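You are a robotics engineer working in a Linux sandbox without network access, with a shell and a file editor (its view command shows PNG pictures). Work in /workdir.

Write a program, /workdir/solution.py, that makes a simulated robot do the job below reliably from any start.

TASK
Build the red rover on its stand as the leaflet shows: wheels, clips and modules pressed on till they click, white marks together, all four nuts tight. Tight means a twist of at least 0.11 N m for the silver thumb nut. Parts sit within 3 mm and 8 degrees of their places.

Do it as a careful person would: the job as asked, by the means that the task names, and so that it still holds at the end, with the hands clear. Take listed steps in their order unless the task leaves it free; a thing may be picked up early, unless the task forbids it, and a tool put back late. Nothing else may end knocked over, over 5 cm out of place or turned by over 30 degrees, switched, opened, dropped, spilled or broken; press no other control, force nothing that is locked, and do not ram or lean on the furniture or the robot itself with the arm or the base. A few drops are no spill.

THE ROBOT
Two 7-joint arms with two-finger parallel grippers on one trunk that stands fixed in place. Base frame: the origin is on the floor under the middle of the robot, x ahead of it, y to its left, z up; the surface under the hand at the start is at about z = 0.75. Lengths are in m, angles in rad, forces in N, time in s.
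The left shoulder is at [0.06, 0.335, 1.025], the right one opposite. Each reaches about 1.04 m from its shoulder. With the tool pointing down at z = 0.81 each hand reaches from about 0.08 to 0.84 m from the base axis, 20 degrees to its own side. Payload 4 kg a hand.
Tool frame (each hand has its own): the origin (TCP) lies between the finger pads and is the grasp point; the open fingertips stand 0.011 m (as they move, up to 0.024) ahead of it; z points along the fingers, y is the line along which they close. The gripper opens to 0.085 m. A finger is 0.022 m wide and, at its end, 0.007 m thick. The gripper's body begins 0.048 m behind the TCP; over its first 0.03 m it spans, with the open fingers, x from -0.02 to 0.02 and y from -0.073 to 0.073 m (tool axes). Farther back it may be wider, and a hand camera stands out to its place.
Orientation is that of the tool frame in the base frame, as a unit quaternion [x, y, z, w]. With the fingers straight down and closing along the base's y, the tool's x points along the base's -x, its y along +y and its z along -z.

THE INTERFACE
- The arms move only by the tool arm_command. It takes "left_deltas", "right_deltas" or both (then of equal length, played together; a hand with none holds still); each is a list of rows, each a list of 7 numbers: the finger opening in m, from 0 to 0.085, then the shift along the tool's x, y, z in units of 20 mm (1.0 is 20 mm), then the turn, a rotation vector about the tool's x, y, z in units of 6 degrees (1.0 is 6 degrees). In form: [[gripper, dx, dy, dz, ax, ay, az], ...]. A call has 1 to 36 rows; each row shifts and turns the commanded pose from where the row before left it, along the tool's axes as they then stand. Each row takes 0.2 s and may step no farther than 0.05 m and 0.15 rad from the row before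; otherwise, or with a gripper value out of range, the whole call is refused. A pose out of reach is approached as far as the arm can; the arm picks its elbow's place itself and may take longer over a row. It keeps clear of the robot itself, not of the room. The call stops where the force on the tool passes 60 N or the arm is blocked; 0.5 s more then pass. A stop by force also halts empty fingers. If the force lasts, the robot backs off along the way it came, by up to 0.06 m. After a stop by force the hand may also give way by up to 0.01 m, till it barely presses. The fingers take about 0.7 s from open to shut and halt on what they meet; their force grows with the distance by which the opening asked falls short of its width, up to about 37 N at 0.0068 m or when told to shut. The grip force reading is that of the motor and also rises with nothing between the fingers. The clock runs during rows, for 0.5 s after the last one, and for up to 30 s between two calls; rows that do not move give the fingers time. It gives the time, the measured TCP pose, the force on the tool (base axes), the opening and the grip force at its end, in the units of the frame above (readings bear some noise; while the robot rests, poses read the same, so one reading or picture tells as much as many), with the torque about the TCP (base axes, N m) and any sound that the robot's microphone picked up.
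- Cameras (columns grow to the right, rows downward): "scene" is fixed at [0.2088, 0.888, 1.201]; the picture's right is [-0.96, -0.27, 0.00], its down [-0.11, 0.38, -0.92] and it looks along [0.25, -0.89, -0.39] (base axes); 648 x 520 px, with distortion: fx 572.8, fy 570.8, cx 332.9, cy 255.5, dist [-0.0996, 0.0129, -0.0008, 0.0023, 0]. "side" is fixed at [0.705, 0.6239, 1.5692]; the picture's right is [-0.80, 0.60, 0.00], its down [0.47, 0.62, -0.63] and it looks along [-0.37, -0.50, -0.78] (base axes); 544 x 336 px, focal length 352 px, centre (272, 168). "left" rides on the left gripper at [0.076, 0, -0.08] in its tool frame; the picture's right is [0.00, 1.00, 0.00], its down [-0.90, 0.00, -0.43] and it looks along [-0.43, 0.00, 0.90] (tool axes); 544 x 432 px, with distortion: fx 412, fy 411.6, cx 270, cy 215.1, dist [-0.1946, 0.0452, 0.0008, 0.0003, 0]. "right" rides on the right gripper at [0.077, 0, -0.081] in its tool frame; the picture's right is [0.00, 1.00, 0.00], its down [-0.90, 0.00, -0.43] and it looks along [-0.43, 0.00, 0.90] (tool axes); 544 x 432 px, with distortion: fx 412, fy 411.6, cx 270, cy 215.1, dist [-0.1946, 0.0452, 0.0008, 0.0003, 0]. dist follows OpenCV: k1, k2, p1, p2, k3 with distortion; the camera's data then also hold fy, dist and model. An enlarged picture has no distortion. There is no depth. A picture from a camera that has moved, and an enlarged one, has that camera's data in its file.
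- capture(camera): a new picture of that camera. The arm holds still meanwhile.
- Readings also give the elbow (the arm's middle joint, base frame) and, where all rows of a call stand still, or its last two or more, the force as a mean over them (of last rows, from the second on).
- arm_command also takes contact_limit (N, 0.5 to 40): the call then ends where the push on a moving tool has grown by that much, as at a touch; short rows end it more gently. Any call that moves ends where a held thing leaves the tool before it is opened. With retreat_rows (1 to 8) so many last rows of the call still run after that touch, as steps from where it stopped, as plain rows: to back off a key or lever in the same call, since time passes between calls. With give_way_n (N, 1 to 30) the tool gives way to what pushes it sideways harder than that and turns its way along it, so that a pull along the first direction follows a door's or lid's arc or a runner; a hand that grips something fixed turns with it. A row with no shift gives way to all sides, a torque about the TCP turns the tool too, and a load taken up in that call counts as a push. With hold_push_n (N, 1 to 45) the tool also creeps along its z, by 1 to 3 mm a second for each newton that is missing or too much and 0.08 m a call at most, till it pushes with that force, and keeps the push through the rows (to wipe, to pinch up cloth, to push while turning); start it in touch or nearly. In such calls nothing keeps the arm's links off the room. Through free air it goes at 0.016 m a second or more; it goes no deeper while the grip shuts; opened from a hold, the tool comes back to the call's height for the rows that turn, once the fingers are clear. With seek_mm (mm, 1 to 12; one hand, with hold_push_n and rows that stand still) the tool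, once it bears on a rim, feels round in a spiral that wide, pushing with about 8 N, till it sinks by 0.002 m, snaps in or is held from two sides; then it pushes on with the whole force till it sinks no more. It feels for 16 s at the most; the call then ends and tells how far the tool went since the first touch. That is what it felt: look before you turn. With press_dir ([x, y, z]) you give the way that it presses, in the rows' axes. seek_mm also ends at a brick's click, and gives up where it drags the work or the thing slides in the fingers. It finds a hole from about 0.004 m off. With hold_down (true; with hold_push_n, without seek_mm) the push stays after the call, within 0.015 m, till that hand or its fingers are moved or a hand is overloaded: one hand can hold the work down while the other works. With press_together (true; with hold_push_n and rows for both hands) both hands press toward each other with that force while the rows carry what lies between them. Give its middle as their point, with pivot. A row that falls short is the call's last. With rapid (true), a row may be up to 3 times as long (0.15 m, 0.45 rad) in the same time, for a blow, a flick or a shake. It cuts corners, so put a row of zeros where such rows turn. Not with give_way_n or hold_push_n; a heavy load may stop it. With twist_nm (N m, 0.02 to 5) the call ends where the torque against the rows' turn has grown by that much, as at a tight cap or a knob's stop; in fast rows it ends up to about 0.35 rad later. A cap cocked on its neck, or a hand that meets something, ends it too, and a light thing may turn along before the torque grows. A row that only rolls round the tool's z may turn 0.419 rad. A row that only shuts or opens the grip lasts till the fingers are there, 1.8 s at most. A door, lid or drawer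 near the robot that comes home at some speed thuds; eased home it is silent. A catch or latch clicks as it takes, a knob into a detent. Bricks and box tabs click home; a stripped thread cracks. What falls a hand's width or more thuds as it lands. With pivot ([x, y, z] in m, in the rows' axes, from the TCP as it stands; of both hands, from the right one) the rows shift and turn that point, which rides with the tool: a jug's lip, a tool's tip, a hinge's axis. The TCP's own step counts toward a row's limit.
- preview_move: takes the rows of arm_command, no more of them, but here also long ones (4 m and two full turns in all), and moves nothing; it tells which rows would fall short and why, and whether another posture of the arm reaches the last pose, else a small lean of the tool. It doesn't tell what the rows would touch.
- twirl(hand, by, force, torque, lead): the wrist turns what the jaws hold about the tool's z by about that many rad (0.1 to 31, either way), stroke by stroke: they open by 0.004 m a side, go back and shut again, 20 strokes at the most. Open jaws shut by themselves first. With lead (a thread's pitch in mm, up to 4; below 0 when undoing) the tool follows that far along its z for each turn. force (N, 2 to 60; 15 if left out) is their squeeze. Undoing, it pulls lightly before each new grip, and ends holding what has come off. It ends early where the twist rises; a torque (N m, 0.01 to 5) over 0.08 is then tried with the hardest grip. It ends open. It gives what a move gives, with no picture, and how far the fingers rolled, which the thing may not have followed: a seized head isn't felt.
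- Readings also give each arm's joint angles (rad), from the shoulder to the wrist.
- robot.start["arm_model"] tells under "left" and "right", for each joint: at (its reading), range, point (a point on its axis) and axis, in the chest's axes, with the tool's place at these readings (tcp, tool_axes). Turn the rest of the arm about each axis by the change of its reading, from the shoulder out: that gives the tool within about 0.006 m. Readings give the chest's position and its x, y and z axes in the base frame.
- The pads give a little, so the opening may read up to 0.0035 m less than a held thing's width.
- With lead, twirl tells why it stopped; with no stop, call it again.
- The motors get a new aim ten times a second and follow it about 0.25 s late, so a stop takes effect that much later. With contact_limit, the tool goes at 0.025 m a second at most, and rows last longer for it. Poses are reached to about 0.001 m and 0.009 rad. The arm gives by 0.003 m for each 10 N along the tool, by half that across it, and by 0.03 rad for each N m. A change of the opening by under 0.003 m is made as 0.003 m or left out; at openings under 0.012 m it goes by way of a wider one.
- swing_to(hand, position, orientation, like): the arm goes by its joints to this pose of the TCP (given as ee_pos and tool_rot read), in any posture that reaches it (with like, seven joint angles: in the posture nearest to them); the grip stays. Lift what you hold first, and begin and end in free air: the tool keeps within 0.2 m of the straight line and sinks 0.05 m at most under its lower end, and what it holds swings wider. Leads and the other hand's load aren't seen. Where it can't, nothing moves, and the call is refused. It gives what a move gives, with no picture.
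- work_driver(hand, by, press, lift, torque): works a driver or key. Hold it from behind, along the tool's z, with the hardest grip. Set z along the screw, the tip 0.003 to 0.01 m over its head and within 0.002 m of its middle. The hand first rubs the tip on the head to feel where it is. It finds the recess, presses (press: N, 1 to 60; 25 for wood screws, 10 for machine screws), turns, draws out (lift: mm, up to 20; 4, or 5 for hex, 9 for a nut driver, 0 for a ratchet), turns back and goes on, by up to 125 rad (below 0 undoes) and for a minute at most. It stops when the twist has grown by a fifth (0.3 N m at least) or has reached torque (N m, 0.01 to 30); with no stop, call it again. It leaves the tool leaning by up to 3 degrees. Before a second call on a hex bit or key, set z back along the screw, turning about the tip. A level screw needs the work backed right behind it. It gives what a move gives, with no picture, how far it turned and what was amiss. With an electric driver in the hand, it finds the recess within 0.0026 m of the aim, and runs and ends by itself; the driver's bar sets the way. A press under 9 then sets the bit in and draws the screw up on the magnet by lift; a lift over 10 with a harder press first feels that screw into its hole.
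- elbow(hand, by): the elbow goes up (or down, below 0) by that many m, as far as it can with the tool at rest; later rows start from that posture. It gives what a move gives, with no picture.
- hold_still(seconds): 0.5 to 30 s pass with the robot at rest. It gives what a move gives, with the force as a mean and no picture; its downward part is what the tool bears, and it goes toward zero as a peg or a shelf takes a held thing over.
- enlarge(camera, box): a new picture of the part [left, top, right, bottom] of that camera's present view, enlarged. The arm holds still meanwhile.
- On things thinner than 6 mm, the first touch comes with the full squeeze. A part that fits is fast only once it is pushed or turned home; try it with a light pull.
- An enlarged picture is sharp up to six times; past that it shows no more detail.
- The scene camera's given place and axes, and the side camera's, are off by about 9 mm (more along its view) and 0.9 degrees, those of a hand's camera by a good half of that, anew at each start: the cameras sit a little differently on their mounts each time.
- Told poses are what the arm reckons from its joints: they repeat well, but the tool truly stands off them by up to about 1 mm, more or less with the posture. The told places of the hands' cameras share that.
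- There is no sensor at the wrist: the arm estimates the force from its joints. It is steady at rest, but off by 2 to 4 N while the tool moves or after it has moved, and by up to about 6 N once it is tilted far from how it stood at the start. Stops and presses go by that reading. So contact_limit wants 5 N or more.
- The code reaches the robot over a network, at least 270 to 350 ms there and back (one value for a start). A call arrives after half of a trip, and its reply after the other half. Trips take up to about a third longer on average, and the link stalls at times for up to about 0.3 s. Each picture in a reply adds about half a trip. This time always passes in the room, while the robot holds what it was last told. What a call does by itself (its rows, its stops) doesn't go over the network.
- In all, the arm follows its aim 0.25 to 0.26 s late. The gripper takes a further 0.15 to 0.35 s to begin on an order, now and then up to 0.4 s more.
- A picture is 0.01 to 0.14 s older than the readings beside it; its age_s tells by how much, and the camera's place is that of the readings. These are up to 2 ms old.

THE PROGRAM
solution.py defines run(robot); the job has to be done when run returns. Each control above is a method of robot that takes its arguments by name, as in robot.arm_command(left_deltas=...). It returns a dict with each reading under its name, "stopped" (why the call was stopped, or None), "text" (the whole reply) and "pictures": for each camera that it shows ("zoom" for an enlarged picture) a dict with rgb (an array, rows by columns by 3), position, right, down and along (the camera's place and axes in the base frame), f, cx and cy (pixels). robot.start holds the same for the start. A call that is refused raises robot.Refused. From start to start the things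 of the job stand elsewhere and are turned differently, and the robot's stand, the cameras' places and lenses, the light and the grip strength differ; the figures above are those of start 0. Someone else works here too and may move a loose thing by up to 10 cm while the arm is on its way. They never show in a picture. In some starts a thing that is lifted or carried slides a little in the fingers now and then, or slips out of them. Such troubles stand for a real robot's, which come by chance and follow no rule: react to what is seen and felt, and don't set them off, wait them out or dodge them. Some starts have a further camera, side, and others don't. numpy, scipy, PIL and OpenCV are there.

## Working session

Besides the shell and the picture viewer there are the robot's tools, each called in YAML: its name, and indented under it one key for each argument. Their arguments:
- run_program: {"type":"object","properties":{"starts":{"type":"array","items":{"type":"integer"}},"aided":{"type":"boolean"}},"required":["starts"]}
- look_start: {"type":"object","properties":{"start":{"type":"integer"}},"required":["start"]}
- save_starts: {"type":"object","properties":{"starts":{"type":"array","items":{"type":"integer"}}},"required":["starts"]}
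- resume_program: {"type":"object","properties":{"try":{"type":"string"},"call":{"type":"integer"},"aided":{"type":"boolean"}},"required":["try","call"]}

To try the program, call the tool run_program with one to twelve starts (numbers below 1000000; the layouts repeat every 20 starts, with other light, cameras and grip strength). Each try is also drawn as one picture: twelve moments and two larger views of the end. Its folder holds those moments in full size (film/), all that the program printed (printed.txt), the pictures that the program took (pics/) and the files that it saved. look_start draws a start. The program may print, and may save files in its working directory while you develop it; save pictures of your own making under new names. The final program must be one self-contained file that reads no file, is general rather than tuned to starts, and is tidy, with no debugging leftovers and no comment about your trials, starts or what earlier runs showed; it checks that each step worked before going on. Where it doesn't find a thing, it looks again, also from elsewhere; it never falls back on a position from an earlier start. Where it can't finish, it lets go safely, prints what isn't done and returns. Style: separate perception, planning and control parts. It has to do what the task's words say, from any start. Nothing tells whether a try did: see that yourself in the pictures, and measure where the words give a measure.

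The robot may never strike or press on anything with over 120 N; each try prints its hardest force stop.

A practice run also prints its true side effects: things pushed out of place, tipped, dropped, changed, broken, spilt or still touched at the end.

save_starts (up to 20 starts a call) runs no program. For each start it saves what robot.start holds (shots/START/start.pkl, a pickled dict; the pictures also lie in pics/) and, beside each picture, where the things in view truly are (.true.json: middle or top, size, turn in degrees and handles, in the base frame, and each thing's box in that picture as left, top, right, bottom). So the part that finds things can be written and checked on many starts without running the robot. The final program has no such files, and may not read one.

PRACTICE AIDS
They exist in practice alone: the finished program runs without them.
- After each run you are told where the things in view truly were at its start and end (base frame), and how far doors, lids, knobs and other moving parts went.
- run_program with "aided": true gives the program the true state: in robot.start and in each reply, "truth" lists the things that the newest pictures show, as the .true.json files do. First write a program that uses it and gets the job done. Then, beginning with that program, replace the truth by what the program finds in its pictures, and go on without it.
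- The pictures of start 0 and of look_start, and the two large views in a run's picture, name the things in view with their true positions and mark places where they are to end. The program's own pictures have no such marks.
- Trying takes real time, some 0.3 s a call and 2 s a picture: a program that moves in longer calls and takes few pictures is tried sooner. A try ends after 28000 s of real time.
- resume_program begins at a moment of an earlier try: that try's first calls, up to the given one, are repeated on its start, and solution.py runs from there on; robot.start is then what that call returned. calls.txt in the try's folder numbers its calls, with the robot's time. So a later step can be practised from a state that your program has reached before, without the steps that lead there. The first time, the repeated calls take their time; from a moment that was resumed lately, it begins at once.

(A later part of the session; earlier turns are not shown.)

```bash
cd /workdir && cat src/f_grips.py
```

```text
from e_kinematics import *


# ======================================================================================
# Planning: grips, and which part goes where next
# ======================================================================================

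HOVER = 0.075
STEEPEST_TILT = 62 * DEG
APPROACH_GAPS = {6 * MM: 0.0, 3 * MM: 0.5}
RELEASE_GAPS = {4 * MM: 0.0, 2.5 * MM: 0.2}
TWIRL_GAPS = {4.5 * MM: 0.0}
RUN_UP = 4 * MM
GOOD_ENOUGH, DETOUR = 2.0, 2.5


def room_cost(rooms):
    return np.where(rooms < 1, np.inf, np.interp(rooms, [1, 2, 4, 7, 12], [1.5, 0.7, 0.25, 0.08, 0]))


class Grips:
    """Ways to hold a part: tool poses in its frame, the widths held and how poor each hold is.

    Grips of one family differ only in where the pads sit.
    """

    def __init__(self, poses, widths, costs, families):
        self.poses, self.widths, self.costs, self.families = map(np.array, (poses, widths, costs, families))

    @classmethod
    @functools.cache
    def of(cls, kind):
        rows = []
        for family, ((axis, *spans), angle) in enumerate(itertools.product(kind.faces, np.arange(0, 360, 15) * DEG)):
            closing, (u, v) = np.eye(3)[axis], np.delete(np.eye(3), axis, 0)
            ahead = math.cos(angle) * u + math.sin(angle) * v
            width = np.ptp(spans[axis]) * MM
            for tip, cost in cls.pad_places(spans, closing, ahead, kind):
                for sign in (-1, 1):
                    R = np.c_[cross(sign * closing, ahead), sign * closing, ahead]
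                    rows.append((pose(tip - fingertip(width) * ahead, R), width, cost, 2 * family + (sign > 0)))
        return cls(*zip(*rows))

    @staticmethod
    def pad_places(spans, closing, ahead, kind):
        """Where the middle of the fingertips may stand on a pair of faces, and how poor a hold that is."""
        lines = [np.linspace(*span, 1 if across else 15) * MM for span, across in zip(spans, closing)]
        middle, aside = np.mean(spans, 1) * MM, cross(closing, ahead)
        patch = np.stack(np.meshgrid(*lines), -1).reshape(-1, 3) - middle
        along, across = patch @ ahead, patch @ aside
        tips = np.arange(along.min() + 4 * MM, min(along.max() + 4 * MM, along.min() + 30 * MM), 2.5 * MM)
        reach = int(np.abs(across).max() / (5 * MM))
        places = np.array(list(itertools.product(tips, 4 * MM * np.arange(-reach, reach + 1))))
        inset = np.minimum(places[:, :1] - along, PAD_HALF_WIDTH - np.abs(across - places[:, 1:]))
        covered = (inset > 0).sum(1) + 1e-9
        centres = (inset > 0) @ patch / covered[:, None]
        costs = (1.5 * ramp(inset.max(1), 7 * MM, 3 * MM) ** 2 + (1 - covered / covered.max()) ** 2
                 + 0.5 * (np.linalg.norm(centres * (1 - closing), axis=1) / 0.02) ** 2 + (places[:, 1] / 0.025) ** 2)
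        return [(middle + tip * ahead + offset * aside, cost)
                for (tip, offset), cost, bite in zip(places, costs, inset.max(1)) if bite > 3.5 * MM and cost < 2.2]


class Holds:
    """How well each arm can hold a part at one pose by each grip; worked out on demand."""

    def __init__(self, kind, T, relief, chains, gaps, seat=None, berths=(None, None)):
        self.kind, self.relief, self.chains, self.gaps = kind, relief, chains, gaps
        self.seat, self.berths, self.grips = seat, berths, Grips.of(kind)
        self.T, self.poses = T, kind.squared(T) @ kind.twins
        self.tools = self.poses[:, None] @ self.grips.poses
        self.possible = (self.tools[..., 2, 2] < -math.cos(STEEPEST_TILT)) & (np.abs(self.tools[..., 2, 1]) < 0.6)
        self.screwed = seat is not None and seat.fixing == SCREWED
        if self.screwed:
            self.possible &= (self.grips.poses[:, 2, 2] < -0.99) & (np.hypot(*self.grips.poses[:, :2, 3].T) < 2 * MM)
        self.pending = self.possible.copy()
        self.costs = np.full((len(chains), *self.possible.shape), np.inf)
        self.openings = np.zeros(self.possible.shape)

    def fit_costs(self, tools, width):
        """The cost of the tight places round the hand at these poses, and the best opening for each."""
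        itself = Relief([(self.kind.solid, self.T)])
        rooms = self.relief.hand_room(width, tools)
        if self.seat is not None and self.seat.sideways:
            entries = tools.copy()
            entries[:, :3, 3] -= (self.T @ inv(self.seat.T))[:3, :3] @ self.seat.way * (self.seat.depth + RUN_UP)
            rooms = np.minimum(rooms, self.relief.hand_room(width, entries))
        costs, openings = np.full(len(tools), np.inf), np.zeros(len(tools))
        for gap, penalty in self.gaps.items():
            opening = min(FULLY_OPEN, width + 2 * gap)
            left = np.flatnonzero(room_cost(rooms) + penalty < costs)
            trial = room_cost(np.minimum(rooms[left], self.relief.hand_room(opening, tools[left]))) + penalty
            left, trial = left[trial < costs[left]], trial[trial < costs[left]]
            free = itself.hand_room(opening, tools[left]) >= 1
            costs[left[free]], openings[left[free]] = trial[free], opening
        return costs, openings

    def best(self, wanted):
        """For each arm and each wanted grip, the least cost over the part's like turns."""
        for width in np.unique(self.grips.widths[(self.pending & wanted).any(0)]):
            chosen = self.pending & wanted & (self.grips.widths == width)
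            fits = np.full(chosen.shape, np.inf)
            fits[chosen], self.openings[chosen] = self.fit_costs(self.tools[chosen], width)
            self.pending &= ~chosen
            if self.screwed:
                fits[:] = fits.max(0)
            chosen &= np.isfinite(fits)
            tools = self.tools[chosen]
            lean = 0.6 * (np.arccos(np.minimum(1, -tools[:, 2, 2])) / (45 * DEG)) ** 2 + 4 * tools[:, 2, 1] ** 2
            for costs, chain, berth in zip(self.costs, self.chains, self.berths):
                crowding = (self.seat is not None and self.seat.steadied) & (tools[:, 1, 2] * chain.side > 0.25)
                if berth is not None:
                    crowding |= berth.hand_room(width, tools) < WIDE_BERTH
                costs[chosen] = fits[chosen] + lean + np.where(crowding, np.inf, self.strains(chain, chosen))
        return np.where(wanted, self.costs.min(1), np.inf)

    def strains(self, chain, chosen):
        """The arm's strain at and over the chosen holds; one of each family stands for the rest."""
        twins, grips = np.nonzero(chosen)
        _, first, member = np.unique(np.c_[twins, self.grips.families[grips]], axis=0,
                                     return_index=True, return_inverse=True)
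        tools = self.tools[twins[first], grips[first]]
        strain = chain.solve(tools)[1]
        tools[:, 2, 3] += HOVER
        within = np.isfinite(strain)
        strain[within] = np.maximum(strain[within], chain.solve(tools[within])[1])
        return strain[member.ravel()]

    def shortlist(self):
        """The few best usable grips of each family."""
        totals = self.best(self.possible.any(0)).min(0) + self.grips.costs
        listed = np.zeros(len(totals), bool)
        for family in np.unique(self.grips.families[np.isfinite(totals)]):
            members = np.flatnonzero((self.grips.families == family) & np.isfinite(totals))
            listed[members[np.argsort(totals[members])[:4]]] = True
        return listed

    @property
    def choice(self):
        """In how many ways the part can be held."""
        return len(np.unique(self.grips.families[self.shortlist]))


@dataclass(eq=False)
class Move:
    """One arm takes a part by one grip from `start` to `goal`, which is a seat or a free spot."""
    cost: float = math.inf
    part: Part = None
    hand: int = 0
    grip: np.ndarray = None
    width: float = 0.0
    openings: tuple = ()
    start: np.ndarray = None
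    goal: np.ndarray = None
    seat: Seat = None


def cheapest(moves):
    return min(moves, key=lambda move: move.cost, default=Move())


class Planner:
    def __init__(self, bench, chains):
        self.bench, self.chains = bench, chains

    def relief(self, things):
        return Relief([(TRAY_FLOOR, self.bench.tray), *things], self.bench.tray[2, 3] + BENCH_LEVEL * MM)

    def taking(self, part, T, relief):
        return Holds(part.kind, T, relief, self.chains, APPROACH_GAPS)

    def leaving(self, part, T, relief):
        return Holds(part.kind, T, relief, self.chains, RELEASE_GAPS)

    def seating(self, seat, relief):
        gaps = TWIRL_GAPS if seat.fixing == SCREWED else RELEASE_GAPS
        berths = self.helper_berths(seat) if seat.steadied and not seat.sideways else (None, None)
        return Holds(seat.kind, self.bench.place_of(seat), relief, self.chains, gaps, seat, berths)

    @functools.lru_cache(4)
    def helper_berths(self, seat):
        """For each arm, the space that it must leave to the other hand, which steadies the rover meanwhile."""
        over_seat = pose(self.bench.place_of(seat)[:3, 3], DOWN)
        holds = [self.holding_pose(chain, [(WRIST, over_seat)]) for chain in self.chains[::-1]]
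        return [Relief([placed for way in (X, Y, -X, -Y)
                        for placed in hand_solids(0, shifted(over_seat if T is None else T, Z + 6 * MM * way))])
                for T in holds]

    @staticmethod
    def transfer(part, source, target, wanted=True):
        """The best move from one set of holds to another."""
        wanted = wanted & source.possible.any(0) & target.possible.any(0)
        totals = source.best(wanted) + source.grips.costs
        totals = totals + target.best(wanted & np.isfinite(totals).any(0)) + part.grudges(source.grips)
        hand, grip = np.unravel_index(totals.argmin(), totals.shape)
        a, b = (holds.costs[hand, :, grip].argmin() for holds in (source, target))
        return Move(totals[hand, grip], part, hand, source.grips.poses[grip], source.grips.widths[grip],
                    (source.openings[a, grip], target.openings[b, grip]), source.poses[a], target.poses[b], target.seat)

    def free_spots(self, kind, relief):
        """Level places with room round them, the best first."""
        points = self.bench.lattice(0.01)
        local = apply(inv(self.bench.tray), points)
        cells = np.clip(np.round(points[..., :2] / MM).astype(int) - relief.corner, 0, relief.size - 1)
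        free = ((relief.layers[-2][cells[..., 0], cells[..., 1]] < points[..., 2] + (relief.MARGINS[-2] + 1) * MM)
                & (local[..., 0] < BENCH_FRONT * MM - 0.03) & (np.abs(local[..., 1]) > 0.12))
        room = 0.01 * cv2.distanceTransform(np.pad(free, 1).astype(np.uint8), cv2.DIST_L2, 5)[1:-1, 1:-1]
        merit = np.minimum(room, 0.08) + 0.1 - 0.12 * np.linalg.norm(local[..., :2] * (1.5, 1), axis=-1)
        return [points[at] for at in peaks(merit * (room > kind.solid.radius + 0.005), 4, 0, 7)]

    def resting_poses(self, kind, spot):
        """Poses in which the part could be left at a spot, each with the cost of its unsteadiness."""
        for rest in kind.rests:
            rolls = not kind.fold and abs(rest[2, 2]) < 0.99
            for T in kind.turns_of(rest, 30 * DEG):
                yield shifted(T, spot), 1.5 if rolls else 0.3 * (rest @ np.r_[kind.solid.middle, 1])[2] / 0.015

    def set_aside(self, part, source, relief, spot, onward):
        """The best move to a spot, counting what `onward` says that the rest of the way from there costs."""
        moves = []
        for T, unsteady in self.resting_poses(part.kind, spot):
            move = self.transfer(part, source, self.leaving(part, T, relief), source.shortlist)
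            if move.cost < math.inf:
                move.cost += DETOUR + unsteady + onward(T)
                moves.append(move)
        return cheapest(moves)

    def staged(self, part, source, target, relief):
        """The first of two moves that bring the part to its seat."""
        best = Move()
        for spot in self.free_spots(part.kind, relief) if source.shortlist.any() and target.shortlist.any() else ():
            best = cheapest([best, self.set_aside(part, source, relief, spot, lambda T: self.transfer(
                part, self.taking(part, T, relief), target, target.shortlist).cost)])
            if best.cost < DETOUR + 2.5 * GOOD_ENOUGH:
                break
        return best

    def righting(self, part, source, relief):
        """A move that brings an overturned part nearer to its usual way of lying."""
        def overturned(T):
            return part.kind.tipped(T, part.kind.rests[0])

        def onward(T):
            return overturned(T) if overturned(T) < overturned(part.T) - 30 * DEG else math.inf

        return cheapest(self.set_aside(part, source, relief, spot, onward) for spot in self.free_spots(part.kind, relief)[:3])

    def freeing(self, part, source, relief):
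        """A move out of a tight place, to where the part can be gripped in more ways."""
        def onward(T):
            choice = self.taking(part, T, relief).choice
            return 40 / choice if choice > 1.2 * source.choice else math.inf

        return cheapest(self.set_aside(part, source, relief, spot, onward) for spot in self.free_spots(part.kind, relief)[:2])

    def in_the_way(self, part, T, tools=(), opening=FULLY_OPEN):
        """The loose parts that hinder this part at T, or the hand at these poses."""
        near = [other for other in self.bench.loose(part) if np.linalg.norm(other.middle - T[:3, 3]) < 0.3]
        reliefs = [Relief([(other.kind.solid, other.T)]) for other in near]
        return [other for other, relief in zip(near, reliefs) if any(relief.hand_room(opening, tools) < 2)
                or relief.room(part.kind.solid.skin(4 * MM), T)[0] < 2]

    def seat_blockers(self, part, seat):
        goal = self.bench.place_of(seat)
        entry = shifted(goal, -self.bench.chassis[:3, :3] @ seat.way * (seat.depth + RUN_UP))
        return self.in_the_way(part, goal) + self.in_the_way(part, entry)

    def toward(self, seats, surroundings):
        """The best move toward filling one of the seats, among the things that `surroundings` gives for a part."""
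        best, tried = Move(), []
        for part in self.bench.loose():
            entered = [seat for seat in seats if seat.kind is part.kind and self.bench.has_entered(seat, part.T)]
            fitting = entered or [seat for seat in seats if seat.kind is part.kind and not self.seat_blockers(part, seat)]
            if fitting:
                relief = self.relief([*surroundings(part), (LEAFLET_BERTH, self.bench.leaflet)])
                source = self.taking(part, part.T, relief)
            for seat in fitting:
                target = self.seating(seat, relief)
                tried += [] if entered else [(part, source, target, relief)]
                best = cheapest([best, self.transfer(part, source, target)])
                if best.cost < GOOD_ENOUGH:
                    return best
        for attempt in tried:
            if best.cost > DETOUR + 2.5 * GOOD_ENOUGH:
                best = cheapest([best, self.staged(*attempt)])
        for last_resort in (self.righting, self.freeing):
            if best.cost == math.inf:
                best = cheapest(last_resort(part, source, relief) for part, source, _, relief in tried if source.choice)
        return best

    def clearing(self, seats):
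        """A move that takes away a loose part which hinders the filling of a seat."""
        blockers = [other for seat in seats for part in self.bench.loose() if part.kind is seat.kind
                    for other in self.seat_blockers(part, seat)]
        wish = self.toward(seats, lambda part: self.bench.fixtures())
        if wish.cost < math.inf:
            for T, opening in zip((wish.start, wish.goal), wish.openings):
                blockers += self.in_the_way(wish.part, T, [T @ wish.grip], opening)
        for other in dict.fromkeys(blockers):
            relief = self.relief([*self.bench.things(but=other), (LEAFLET_BERTH, self.bench.leaflet)])
            source = self.taking(other, other.T, relief)
            for spot in self.free_spots(other.kind, relief):
                if all(np.linalg.norm(spot - point) > 0.12 for point in (other.middle, self.bench.chassis[:3, 3])):
                    move = self.set_aside(other, source, relief, spot, lambda T: other.kind.tipped(T, other.T))
                    if move.cost < math.inf:
                        return move
        return Move()

    def holding_pose(self, chain, other_hand):
        """Where shut fingertips can bear on the rover's rear, leaning away from the other hand; None if nowhere."""
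        point = apply(self.bench.top()[1], CONTROLLER_SEAT * MM * X)
        leans = [rot(tilt * DEG * cross(Z, unit([back, chain.side, 0]))) for tilt in (15, 27) for back in (0, 1, 3)]
        tools = np.array([backed_off(pose(point, lean @ upright_tool(yaw * DEG)), fingertip(0))
                          for lean in leans for yaw in range(0, 360, 30)])
        rooms = self.relief(self.bench.things()).hand_room(0, [shifted(T, 0.009 * Z) for T in tools])
        hovers = [shifted(T, HOVER * Z) for T in tools]
        costs = room_cost(rooms) + np.maximum(chain.solve(tools)[1], chain.solve(hovers)[1])
        costs[self.relief([*self.bench.things(), *other_hand]).hand_room(0, hovers) < WIDE_BERTH] = np.inf
        for index in np.flatnonzero(np.isfinite(costs)):
            cloud = apply(tools[index], np.vstack([BODY_CLOUD, finger_cloud(0)])[::9])
            cloud = np.vstack([cloud, cloud + HOVER * Z])
            gap = min(solid.distance(apply(inv(T), cloud)).min() for solid, T in other_hand)
            costs[index] += room_cost(gap / (8 * MM) - 1)
        return tools[costs.argmin()] if np.isfinite(costs.min()) else None

    def next_move(self, seats):
        self.helper_berths.cache_clear()
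        move = self.toward(seats, lambda part: self.bench.things(but=part))
        return move if move.cost < math.inf else self.clearing(seats)
```

```bash
cd /workdir && cat src/d_search.py
```

```text
from c_vision import *


# ======================================================================================
# Perception: finding things on the bench
# ======================================================================================

LEVEL_FIT = spread([0.01, 0.01, 0.3 * MM], [0.003, 0.003, 0.3])
TILTED_FIT = spread([0.01, 0.01, 0.005], [0.2, 0.2, 0.3])
BELIEVED, FOUND, SURE = 0.3, 0.4, 0.45


@dataclass(eq=False)
class Part:
    kind: Kind
    T: np.ndarray = None
    seat: Seat = None
    held: bool = False
    sought: bool = False
    clicked: bool = False
    last_seen: np.ndarray = None
    failed_grips: list = field(default_factory=list)

    @property
    def middle(self):
        return apply(self.T, self.kind.solid.middle)

    def lose(self):
        if self.T is not None:
            self.last_seen, self.T = self.middle, None

    def take(self):
        self.lose()
        self.held = True

    def put(self, T):
        self.T, self.held, self.sought = T, False, False

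    def grudges(self, grips):
        """An extra cost for the grips that are like those which have failed on this part."""
        return sum(1.5 * ((grips.poses[:, :3, :3] * failed[:3, :3]).sum((1, 2)) > 2.9) for failed in self.failed_grips)


class Bench:
    """What is known to stand on the bench, and where."""

    def __init__(self, chassis):
        self.chassis = self.tray = chassis
        self.leaflet = None
        self.parts = [Part(kind) for kind, count in KIT.items() for _ in range(count)]
        self.letdowns = []

    def ground(self, points):
        """The height of the tray's floor or the bench under these points."""
        local = np.abs(apply(inv(self.tray), points)[..., :2])
        return self.tray[2, 3] + MM * np.where((local < np.array(TRAY_HALF) * MM).all(-1), TRAY_LEVEL, BENCH_LEVEL)

    def fixtures(self):
        return [(CHASSIS, self.chassis), *((solid, self.tray) for solid in TRAY),
                *([] if self.leaflet is None else [(LEAFLET, self.leaflet)]),
                *((part.kind.solid, part.T) for part in self.parts if part.seat)]

    def loose(self, but=None):
        return [part for part in self.parts if part.T is not None and not part.seat and part is not but]

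    def things(self, but=None):
        """All solids but the given part's, as (solid, pose) pairs."""
        everything = self.fixtures() + [(part.kind.solid, part.T) for part in self.loose()]
        return [(solid, T) for solid, T in everything if but is None or T is not but.T]

    def top(self):
        """The rover's uppermost plate, as a (solid, pose) pair."""
        decks = [(DECK.solid, part.T) for part in self.parts if part.seat and part.kind is DECK]
        return decks[0] if decks else (CHASSIS, self.chassis)

    def shift_tray(self, motion):
        """Move the tray with all that is on it."""
        for part in self.parts:
            if part.seat or (part.T is not None and self.off_tray(part.middle) == 0):
                part.T = motion @ part.T
        self.chassis = self.tray = motion @ self.chassis

    def off_tray(self, point):
        return np.linalg.norm(np.maximum(np.abs(apply(inv(self.tray), point)[:2]) - np.array(TRAY_HALF) * MM, 0))

    def doubt(self, kind, T):
        """How much less a find counts for lying far out, or where a close look has shown no such part."""
        middle = apply(T, kind.solid.middle)
        return (0.12 * ramp(self.off_tray(middle), 0.09, 0.2)
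                + 0.08 * sum(other is kind and np.linalg.norm(middle - point) < 0.012 for other, point in self.letdowns))

    def filling(self, seat):
        return next((part for part in self.parts if part.seat is seat), None)

    def place_of(self, seat):
        """The pose that a part is to have in this seat."""
        base = self.filling(seat.on).T @ inv(seat.on.T) if seat.on else self.chassis
        return base @ seat.T

    def nearest_place(self, seat, T):
        """Of the part's like turns in this seat, the one that is nearest to T."""
        return min(self.place_of(seat) @ seat.kind.twins, key=lambda place: gap_between(place, T)[1])

    def has_entered(self, seat, T):
        """Whether a part at T stands in this seat, if only some of the way."""
        place, way = self.nearest_place(seat, T), self.chassis[:3, :3] @ seat.way
        rest = place[:3, 3] - T[:3, 3]
        return np.linalg.norm(cross(rest, way)) < 4 * MM and rest @ way < seat.depth + MM and gap_between(place, T)[1] < 0.35

    def lattice(self, step, level=None):
        """Points all over the place where parts may lie, on the ground or at a given height."""
        xs, ys = np.arange(-0.35 + step / 2, 0.19, step), np.arange(-0.595 + step / 2, 0.595, step)
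        points = apply(self.tray, np.stack(np.meshgrid(xs, ys, 0, indexing="ij"), -1)[:, :, 0])
        points[..., 2] = self.ground(points) if level is None else level
        return points

    def lies_level(self, kind, T):
        """The pose laid flat on the ground, if nothing is near that could prop the part up; else None."""
        rest = min(kind.rests, key=lambda rest: kind.tipped(T, rest))
        up = min((rest @ twin for twin in kind.twins), key=lambda R: -R[2, :3] @ T[2, :3])[2, :3]
        if not kind.fold and abs(up[2]) < 0.99:
            up = np.r_[unit(T[2, :2] + 1e-9) * np.linalg.norm(up[:2]), up[2]]
        R = Rotation.align_vectors([Z], [T[:3, :3] @ up])[0].as_matrix() @ T[:3, :3]
        middle = apply(T, kind.solid.middle)
        flat = pose(middle - R @ kind.solid.middle, R)
        flat[2, 3] += self.ground(middle) - apply(flat, kind.solid.vertices)[:, 2].min()
        lifted = shifted(flat, 0.5 * MM * Z)
        propped = np.ptp(self.ground(apply(flat, kind.solid.vertices))) > 0 or any(
            clearance(kind.solid, lifted, solid, where, MM) < 0.5 * MM for solid, where in self.fixtures())
        return None if propped or kind.tipped(T, rest) > 0.2 or abs(flat[2, 3] - T[2, 3]) > 0.005 else flat


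class Terrain:
    """The height of the ground and the other things on a millimetre grid round a part that lies about at T."""

    TIPS = [rot(angle * DEG * Z) @ X for angle in range(0, 360, 20)]

    def __init__(self, solid, T, bench, others):
        middle, reach = apply(T, solid.middle), solid.radius + 8 * MM
        self.solid, self.corner = solid, middle[:2] - reach
        xs, ys = (np.arange(low, low + 2 * reach, MM) for low in self.corner)
        self.heights = np.float32(bench.ground(np.stack(np.meshgrid(xs, ys, 0, indexing="ij"), -1)[:, :, 0]))
        for other, where in others:
            if other.box_distance(apply(inv(where), [middle]))[0] < reach:
                self.heights = np.maximum(self.heights, other.tops(where, xs, ys))
        self.cloud = solid.skin(max(2 * MM, solid.radius / 25))

    def least_height(self, points, heights):
        cells = np.clip(np.round((points[..., :2] - self.corner) / MM).astype(int), 0, np.array(heights.shape) - 1)
        return (points[..., 2] - heights[cells[..., 0], cells[..., 1]]).min(-1)

    def let_down(self, T):
        """The pose in which the part comes to rest from T."""
        middle, R = apply(T, self.solid.middle), T[:3, :3]
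        for step in np.repeat([5, 2.5, 1], 4) * DEG:
            turns = np.array([R] + [rot(step * axis) @ R for axis in self.TIPS])
            falls = self.least_height(middle + (self.cloud - self.solid.middle) @ turns.transpose(0, 2, 1), self.heights)
            R = turns[np.argmax(falls - 1e-5 * (np.arange(len(turns)) > 0))]
        return pose(middle - falls.max() * Z - R @ self.solid.middle, R)

    def misfit(self, T):
        """How far the part would float or be sunk in at T."""
        points, window = apply(T, self.cloud), np.ones((5, 5))
        return max(0, self.least_height(points, cv2.dilate(self.heights, window)),
                   -self.least_height(points, cv2.erode(self.heights, window)))


def paint_map(views, paint, points, others=()):
    """The mean share of a paint at each point, over the views that show the point."""
    flat = points.reshape(-1, 3)
    total, count = np.zeros((2, len(flat)), np.float32)
    for view in views:
        pixels = view.project(flat)
        shown = np.flatnonzero(view.inside(pixels))
        share = view.paints[paint][tuple(np.round(pixels[shown]).astype(int).T[::-1])] / 255
        painted = share > 0.1
        seen = np.ones(len(shown), bool)
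        seen[painted] = ~view.hidden(flat[shown[painted]], others, slack=-0.02)
        total[shown] += share * seen
        count[shown] += 1
    return (total / np.maximum(count, 1)).reshape(points.shape[:-1])


def peaks(scores, apart, least, most):
    """Indices of the highest local maxima that lie so many cells apart."""
    scores = scores.astype(np.float32)
    tops = np.argwhere((scores >= cv2.dilate(scores, np.ones((2 * apart + 1,) * 2))) & (scores > least))
    return [tuple(top) for top in tops[np.argsort(-scores[tuple(tops.T)])][:most]]


def best_views(views, solid, T, others, most):
    """The views that show a solid at about this place largest and with the least in the way."""
    middle = apply(T, solid.middle)
    probes = middle + min(solid.radius, 0.05) * np.array([0 * X, X, -X, Y, -Y])
    near = [view for view in views if view.inside(view.project(probes)).sum() >= 3]
    worths = [view.shows(probes, others).mean() ** 3 * view.scale(middle) * unit(view.eye - middle)[2] for view in near]
    return [near[i] for i in np.argsort(worths)[::-1][:most] if worths[i] > 0.15 * max(worths)]


def sweep(solid, T, view, offsets):
    """How well a view bears out a solid at each of these level offsets from T."""
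    outline = outline_of(solid, T, view, most=70)
    if len(outline.points) < 12:
        return np.zeros(offsets.shape[:-1])
    level = offsets[..., :2].astype(np.float32)

    def slopes(points):
        return np.stack([view.project(points + 5e-3 * axis) - view.project(points - 5e-3 * axis) for axis in (X, Y)]) / 1e-2

    middle = apply(T, solid.middle)
    drift = (view.project(middle + offsets) - view.project(middle) + 0.5).astype(np.float32)

    def gather(maps, layers, world):
        pixels, skew = view.project(world).astype(np.float32), (slopes(world) - slopes(middle[None])).astype(np.float32)
        u, v = (np.clip((level @ skew[..., k] + pixels[:, k] + drift[..., k, None]).astype(np.int32), 0, view.size[k] - 1)
                for k in (0, 1))
        return maps.ravel()[(layers * view.size[1] + v) * view.size[0] + u] * np.float32(1 / 255)

    world, _, normals = outline.project(T, view)
    bins = np.round(np.arctan2(normals[:, 1], normals[:, 0]) / math.pi * EDGE_BINS).astype(int) % EDGE_BINS
    scores = gather(view.edge_maps, bins, world) @ (outline.weights / outline.weights.sum())
    points, paints, _ = face_points(solid, T, view, across=7)
    if len(points):
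        scores = scores * (0.25 + 0.75 * gather(view.paints, paints, apply(T, points)).mean(-1))
    return scores


def guesses(solid, poses, views, radius, pixel):
    """Slide each pose over the level, as far as `radius`: (score, pose) at the best places."""
    line = np.arange(-math.ceil(radius / pixel), math.ceil(radius / pixel) + 1) * pixel
    offsets = np.stack(np.meshgrid(line, line, 0), -1)[:, :, 0]
    found = []
    for T in poses:
        scores = np.mean([sweep(solid, T, view.coarse(T[:3, 3], pixel), offsets) for view in views], 0)
        found += [(scores[at], shifted(T, offsets[at])) for at in peaks(scores, 4, 0.05, 3)]
    return found


def best_of(fits):
    """The (score, pose) pair with the highest score."""
    return max(fits, key=lambda pair: pair[0], default=(0, None))


def distinct(found, solid, most):
    """The best of the (score, pose) pairs that are not much alike."""
    kept = []
    for score, T in sorted(found, key=lambda pair: -pair[0]):
        corners = apply(T, [solid.low, solid.high])
        if all(np.abs(corners - apply(other, [solid.low, solid.high])).max() > 0.3 * solid.radius for _, other in kept):
            kept.append((score, T))
            if len(kept) == most:
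                break
    return kept


def red_spot(views):
    """Roughly where the red chassis stands: the reddest patch of its size on the bench."""
    step = 0.005
    points = np.stack(np.meshgrid(np.arange(0.15, 0.9, step), np.arange(-0.6, 0.6, step), 0.78, indexing="ij"), -1)[:, :, 0]
    shares = paint_map(views, RED, points)
    scores = cv2.GaussianBlur(shares, (0, 0), 0.045 / step) - cv2.GaussianBlur(shares, (0, 0), 0.12 / step)
    return points[np.unravel_index(scores.argmax(), scores.shape)]


def find_chassis(view, middle):
    poses = [pose(middle, rot(yaw * Z)) for yaw in np.arange(0, 360, 6) * DEG]
    fits = [fit_pose(CHASSIS, T, [view], spread(0.02, [0.01, 0.01, 0.2]), 0.008)
            for _, T in distinct(guesses(CHASSIS, poses, [view], 0.07, 0.003), CHASSIS, 4)]
    return best_of((support(CHASSIS, T, view)[0], T) for T in fits)


def find_leaflet(views, bench):
    """The leaflet's pose: it stands behind the tray and faces the robot."""
    foot = bench.tray @ pose([-0.2, 0, BENCH_LEVEL * MM])
    views = best_views(views, LEAFLET_SHEET, foot, (), 5)
    poses = [foot @ pose([0, y, 0], rot(yaw * Z)) for yaw in np.arange(-16, 17, 2) * DEG for y in (-0.12, 0, 0.12)]
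    fits = [fit_pose(LEAFLET_SHEET, T, views, LEVEL_FIT, 0.012)
            for _, T in distinct(guesses(LEAFLET_SHEET, poses, views[:2], 0.07, 0.005), LEAFLET_SHEET, 3)]
    return best_of((joint_support(LEAFLET_SHEET, T, views), T) for T in fits)


def settle(kind, T, views, bench, others, reach):
    """Fit a part that lies about at T to the views: (support, pose)."""
    def fitted(start, prior, *reaches):
        for length in reaches:
            start = fit_pose(kind.solid, start, views, prior, length, others, most=200)
        return start

    flat = bench.lies_level(kind, T)
    fits = [] if flat is None else [fitted(flat, LEVEL_FIT, reach)]
    if fits and bench.lies_level(kind, fits[0]) is not None:
        return joint_support(kind.solid, fits[0], views, others), fits[0]
    terrain = Terrain(kind.solid, T, bench, bench.things())
    fits += [fitted(start, TILTED_FIT, reach, reach / 2) for start in (T, terrain.let_down(T))]
    doubts = [0.3 * ramp(terrain.misfit(T), 3 * MM, 7 * MM) + 0.04 * (T is not fits[0] or flat is None) for T in fits]
    return best_of((joint_support(kind.solid, T, views, others) - doubt, T) for T, doubt in zip(fits, doubts))


def beside(T):
    """Poses round T, for a fit that may have stuck next to the true one."""
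    return [shifted(T, rot(angle * DEG * Z) @ X * 4 * MM) for angle in range(0, 360, 60)]


def likely_spots(kind, views, bench, others, centre, radius, level):
    """Points where a part of this kind may lie, each with how far round it to look."""
    if kind.paint in HUES:
        step, reach = 0.004, 0.018
        points = bench.lattice(step, level)
        masks = [(solid, T) for solid, T in others if level is None or solid is LEAFLET or kind.paint in solid.paints]
        shares = paint_map(views, kind.paint, points + (0.026 if kind is DECK else 0.014) * Z, masks)
        shares = cv2.GaussianBlur(shares, (0, 0), min(kind.solid.radius, 0.035) / 4 / step)
        spots = [points[at] for at in peaks(shares, 4, 0.04, 10)]
    else:
        reach = 0.036
        spots = bench.lattice(0.07, level).swapaxes(0, 1).reshape(-1, 3)
    return [(spot, reach) for spot in spots if np.linalg.norm((spot - centre)[:2]) < radius + reach]


def overlaps(solid, T, other, where):
    """Whether two placed solids would have to be in the same place."""
    middle = apply(inv(where) @ T, [solid.middle])
    return (clearance(solid, T, other, where, MM) < -2 * MM or other.distance(middle)[0] < 0
            or (other is not CHASSIS and np.linalg.norm(middle - other.middle) < 0.8 * (solid.high - solid.low).min()))


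def apart(fits, solid, others, most):
    """The best of the (score, pose) pairs that overlap neither each other nor the other things."""
    kept = []
    for score, T in sorted(fits, key=lambda pair: -pair[0]):
        taken = others + [(solid, other) for _, other in kept]
        if len(kept) < most and not any(overlaps(solid, T, *other) for other in taken):
            kept.append((score, T))
    return kept


def find_parts(kind, count, views, bench, centre, radius, any_rest=False, levels=(None,)):
    """Up to `count` parts of a kind, other than those already known: (support, pose) pairs.

    They are sought on the ground, or else at the given heights.
    """
    solid, others = kind.solid, bench.things()
    tall = [(other, T) for other, T in others if other not in TRAY]
    pixel = max(solid.radius / (30 if kind is DECK else 16), 1.2 * MM)
    rests = kind.rests if any_rest else kind.rests[:len(kind.ups)]
    poses = [T for rest in rests for T in kind.turns_of(rest, min(15 * DEG, 3.2 * pixel / solid.radius))]
    spots = [spot for level in levels for spot in likely_spots(kind, views, bench, tall, centre, radius, level)]
    found = []
    for spot, reach in spots:
        spot = spot + (0.008 * Z if kind is DECK else 0)
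        seeing = best_views(views, solid, shifted(poses[0], spot), tall, 2 if len(poses) > 4 else 4)
        if seeing:
            found += distinct(guesses(solid, [shifted(T, spot) for T in poses], seeing, reach, pixel), solid, 5)

    middles = np.reshape([apply(T, solid.middle) for _, T in found], (-1, 3))
    free = np.all([other.distance(apply(inv(T), middles)) > 2 * MM for other, T in tall], 0)
    found = list(itertools.compress(found, free))

    def judged(T):
        seeing = best_views(views, solid, T, tall, 4)
        score, T = settle(kind, T, seeing, bench, tall, 2.5 * pixel) if seeing else (0, T)
        return score - bench.doubt(kind, T), T

    fits, kept, candidates = [], [], distinct(found, solid, 12 + 12 * count)
    while candidates and (len(kept) < count or kept[-1][0] < SURE):
        fits += [judged(T) for _, T in candidates[:6 + 2 * count]]
        kept, candidates = apart(fits, solid, tall, count), candidates[6 + 2 * count:]
    return apart(fits + [judged(start) for _, T in kept for start in beside(T)], solid, tall, count)


def has_gone(part, views, bench):
    """Whether views that show a part's place well do not show the part."""
    solid, others = part.kind.solid, bench.things(but=part)
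    seeing = [view for view in views if face_points(solid, part.T, view, others)[2] > 0.7]
    return len(seeing) > 1 and joint_support(solid, fit_pose(solid, part.T, seeing, spread(2 * MM, 0.05), 3 * MM, others),
                                             seeing, others) < 0.7 * BELIEVED


def sight(kind, T, view, bench, others):
    """Fit a part that should lie at T, or else the other way round, to a close picture: (support, pose)."""
    def fitted(start):
        flat = bench.lies_level(kind, start)
        prior = spread(1.5 * MM, 0.06) if flat is None else spread([3 * MM, 3 * MM, 0.5 * MM], [0.003, 0.003, 0.1])
        found = fit_pose(kind.solid, start if flat is None else flat, [view], prior, 3 * MM, others)
        return support(kind.solid, found, view, others)[0], found

    score, found = fitted(T)
    rivals = [found, *beside(T), *([found @ turn(math.pi * Z)] if kind.fold == 1 and found[2, 2] > 0.9 else [])]
    rival, elsewhere = best_of(map(fitted, rivals))
    return (rival, elsewhere) if rival > score + 0.02 else (score, found)


def sight_held(kind, T, view, tool):
    """Fit a part in the fingers, between which it can only slide and turn: (support, pose).

    It is taken to have stayed at T unless the picture says otherwise, the more clearly the farther it has turned.
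    """
    def edge_length(where):
        return outline_of(kind.shaded, where, view, most=4000).weights.sum() + 1

    def fitted(start, slide, angle, reach):
        prior = spread([slide, 0.4 * MM, slide], [0.012, angle, 0.012], tool[:3, :3])
        found = fit_pose(kind.shaded, start, [view], prior, reach)
        return support(kind.shaded, found, view)[0] * min(1, 1.1 * edge_length(found) / edge_length(T)), found

    score, steady = fitted(T, 0.6 * MM, 0.03, 2 * MM)
    middle = apply(T, kind.solid.middle)
    if score > SURE and np.linalg.norm(apply(steady, kind.solid.middle) - middle) < MM:
        return score, steady
    slides = [shifted(T, -drop * Z) for drop in np.arange(0, 13, 3) * MM]
    starts = [pose(tool[:3, 3], rot(angle * DEG * tool[:3, 1])) @ shifted(slid, -tool[:3, 3])
              for slid in slides for angle in (0, -10, 10, -22, 22)]
    fits = [fitted(start, 2 * MM, 0.1, 2.5 * MM) for start in starts]
    return best_of([(score, steady)] + [(rival - 0.05 - 0.15 * ramp(gap_between(T, moved)[1], 0.1, 0.35), moved)
                                        for rival, moved in fits if rival > BELIEVED])


def seen_in_seat(seat, views, bench, others, raised=0.0):
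    """Fit a part to the views in its seat, or so far out of it: (support, pose)."""
    start = shifted(bench.place_of(seat), -raised * bench.chassis[:3, :3] @ seat.way)
    T = fit_pose(seat.kind.solid, start, views, spread(MM, 0.02), 2.5 * MM, others)
    return joint_support(seat.kind.shaded, T, views, others), T


def slide_of(solid, T, views, others):
    """The level motion by which a solid has left T, if the views clearly show one."""
    fitted, prior = T, spread([0.005, 0.005, 0.8 * MM], [0.002, 0.002, 0.006])
    for reach in (7 * MM, 2 * MM):
        fitted = fit_pose(solid, fitted, views, prior, reach, others, most=600)
    motion = pose(fitted[:3, 3] * (1, 1, 0), rot(wrap(heading(fitted) - heading(T)) * Z)) @ pose(T[:3, 3] * (-1, -1, 0))
    slid = np.linalg.norm(apply(motion @ T, solid.vertices) - apply(T, solid.vertices), axis=1).max()
    clear = joint_support(solid, fitted, views, others) > max(BELIEVED, joint_support(solid, T, views, others) + 0.08)
    return motion if clear and slid > 2 * MM else np.eye(4)


def tray_motion(views, bench):
    solid, T = bench.top()
    return slide_of(solid, T, views, [(other, where) for other, where in bench.things() if other is not solid])


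def seen_seat(seat, goal, view, bench, in_hand):
    """The goal of a part, shifted to where this picture shows its seat to be."""
    def all_but(T):
        return [(solid, where) for solid, where in bench.things() if where is not T or solid in TRAY] + in_hand

    nominal = bench.nearest_place(seat, goal)
    motion = goal @ inv(nominal)
    solid, T = bench.top()
    motion = slide_of(solid, motion @ T, [view], all_but(T)) @ motion
    base = bench.filling(seat.on) if seat.on else None
    solid, T = (base.kind.solid, base.T) if base else (CHASSIS, bench.chassis)
    return fit_pose(solid, motion @ T, [view], spread(0.8 * MM, 0.003), 2 * MM, all_but(T), most=600) @ inv(T) @ nominal
```

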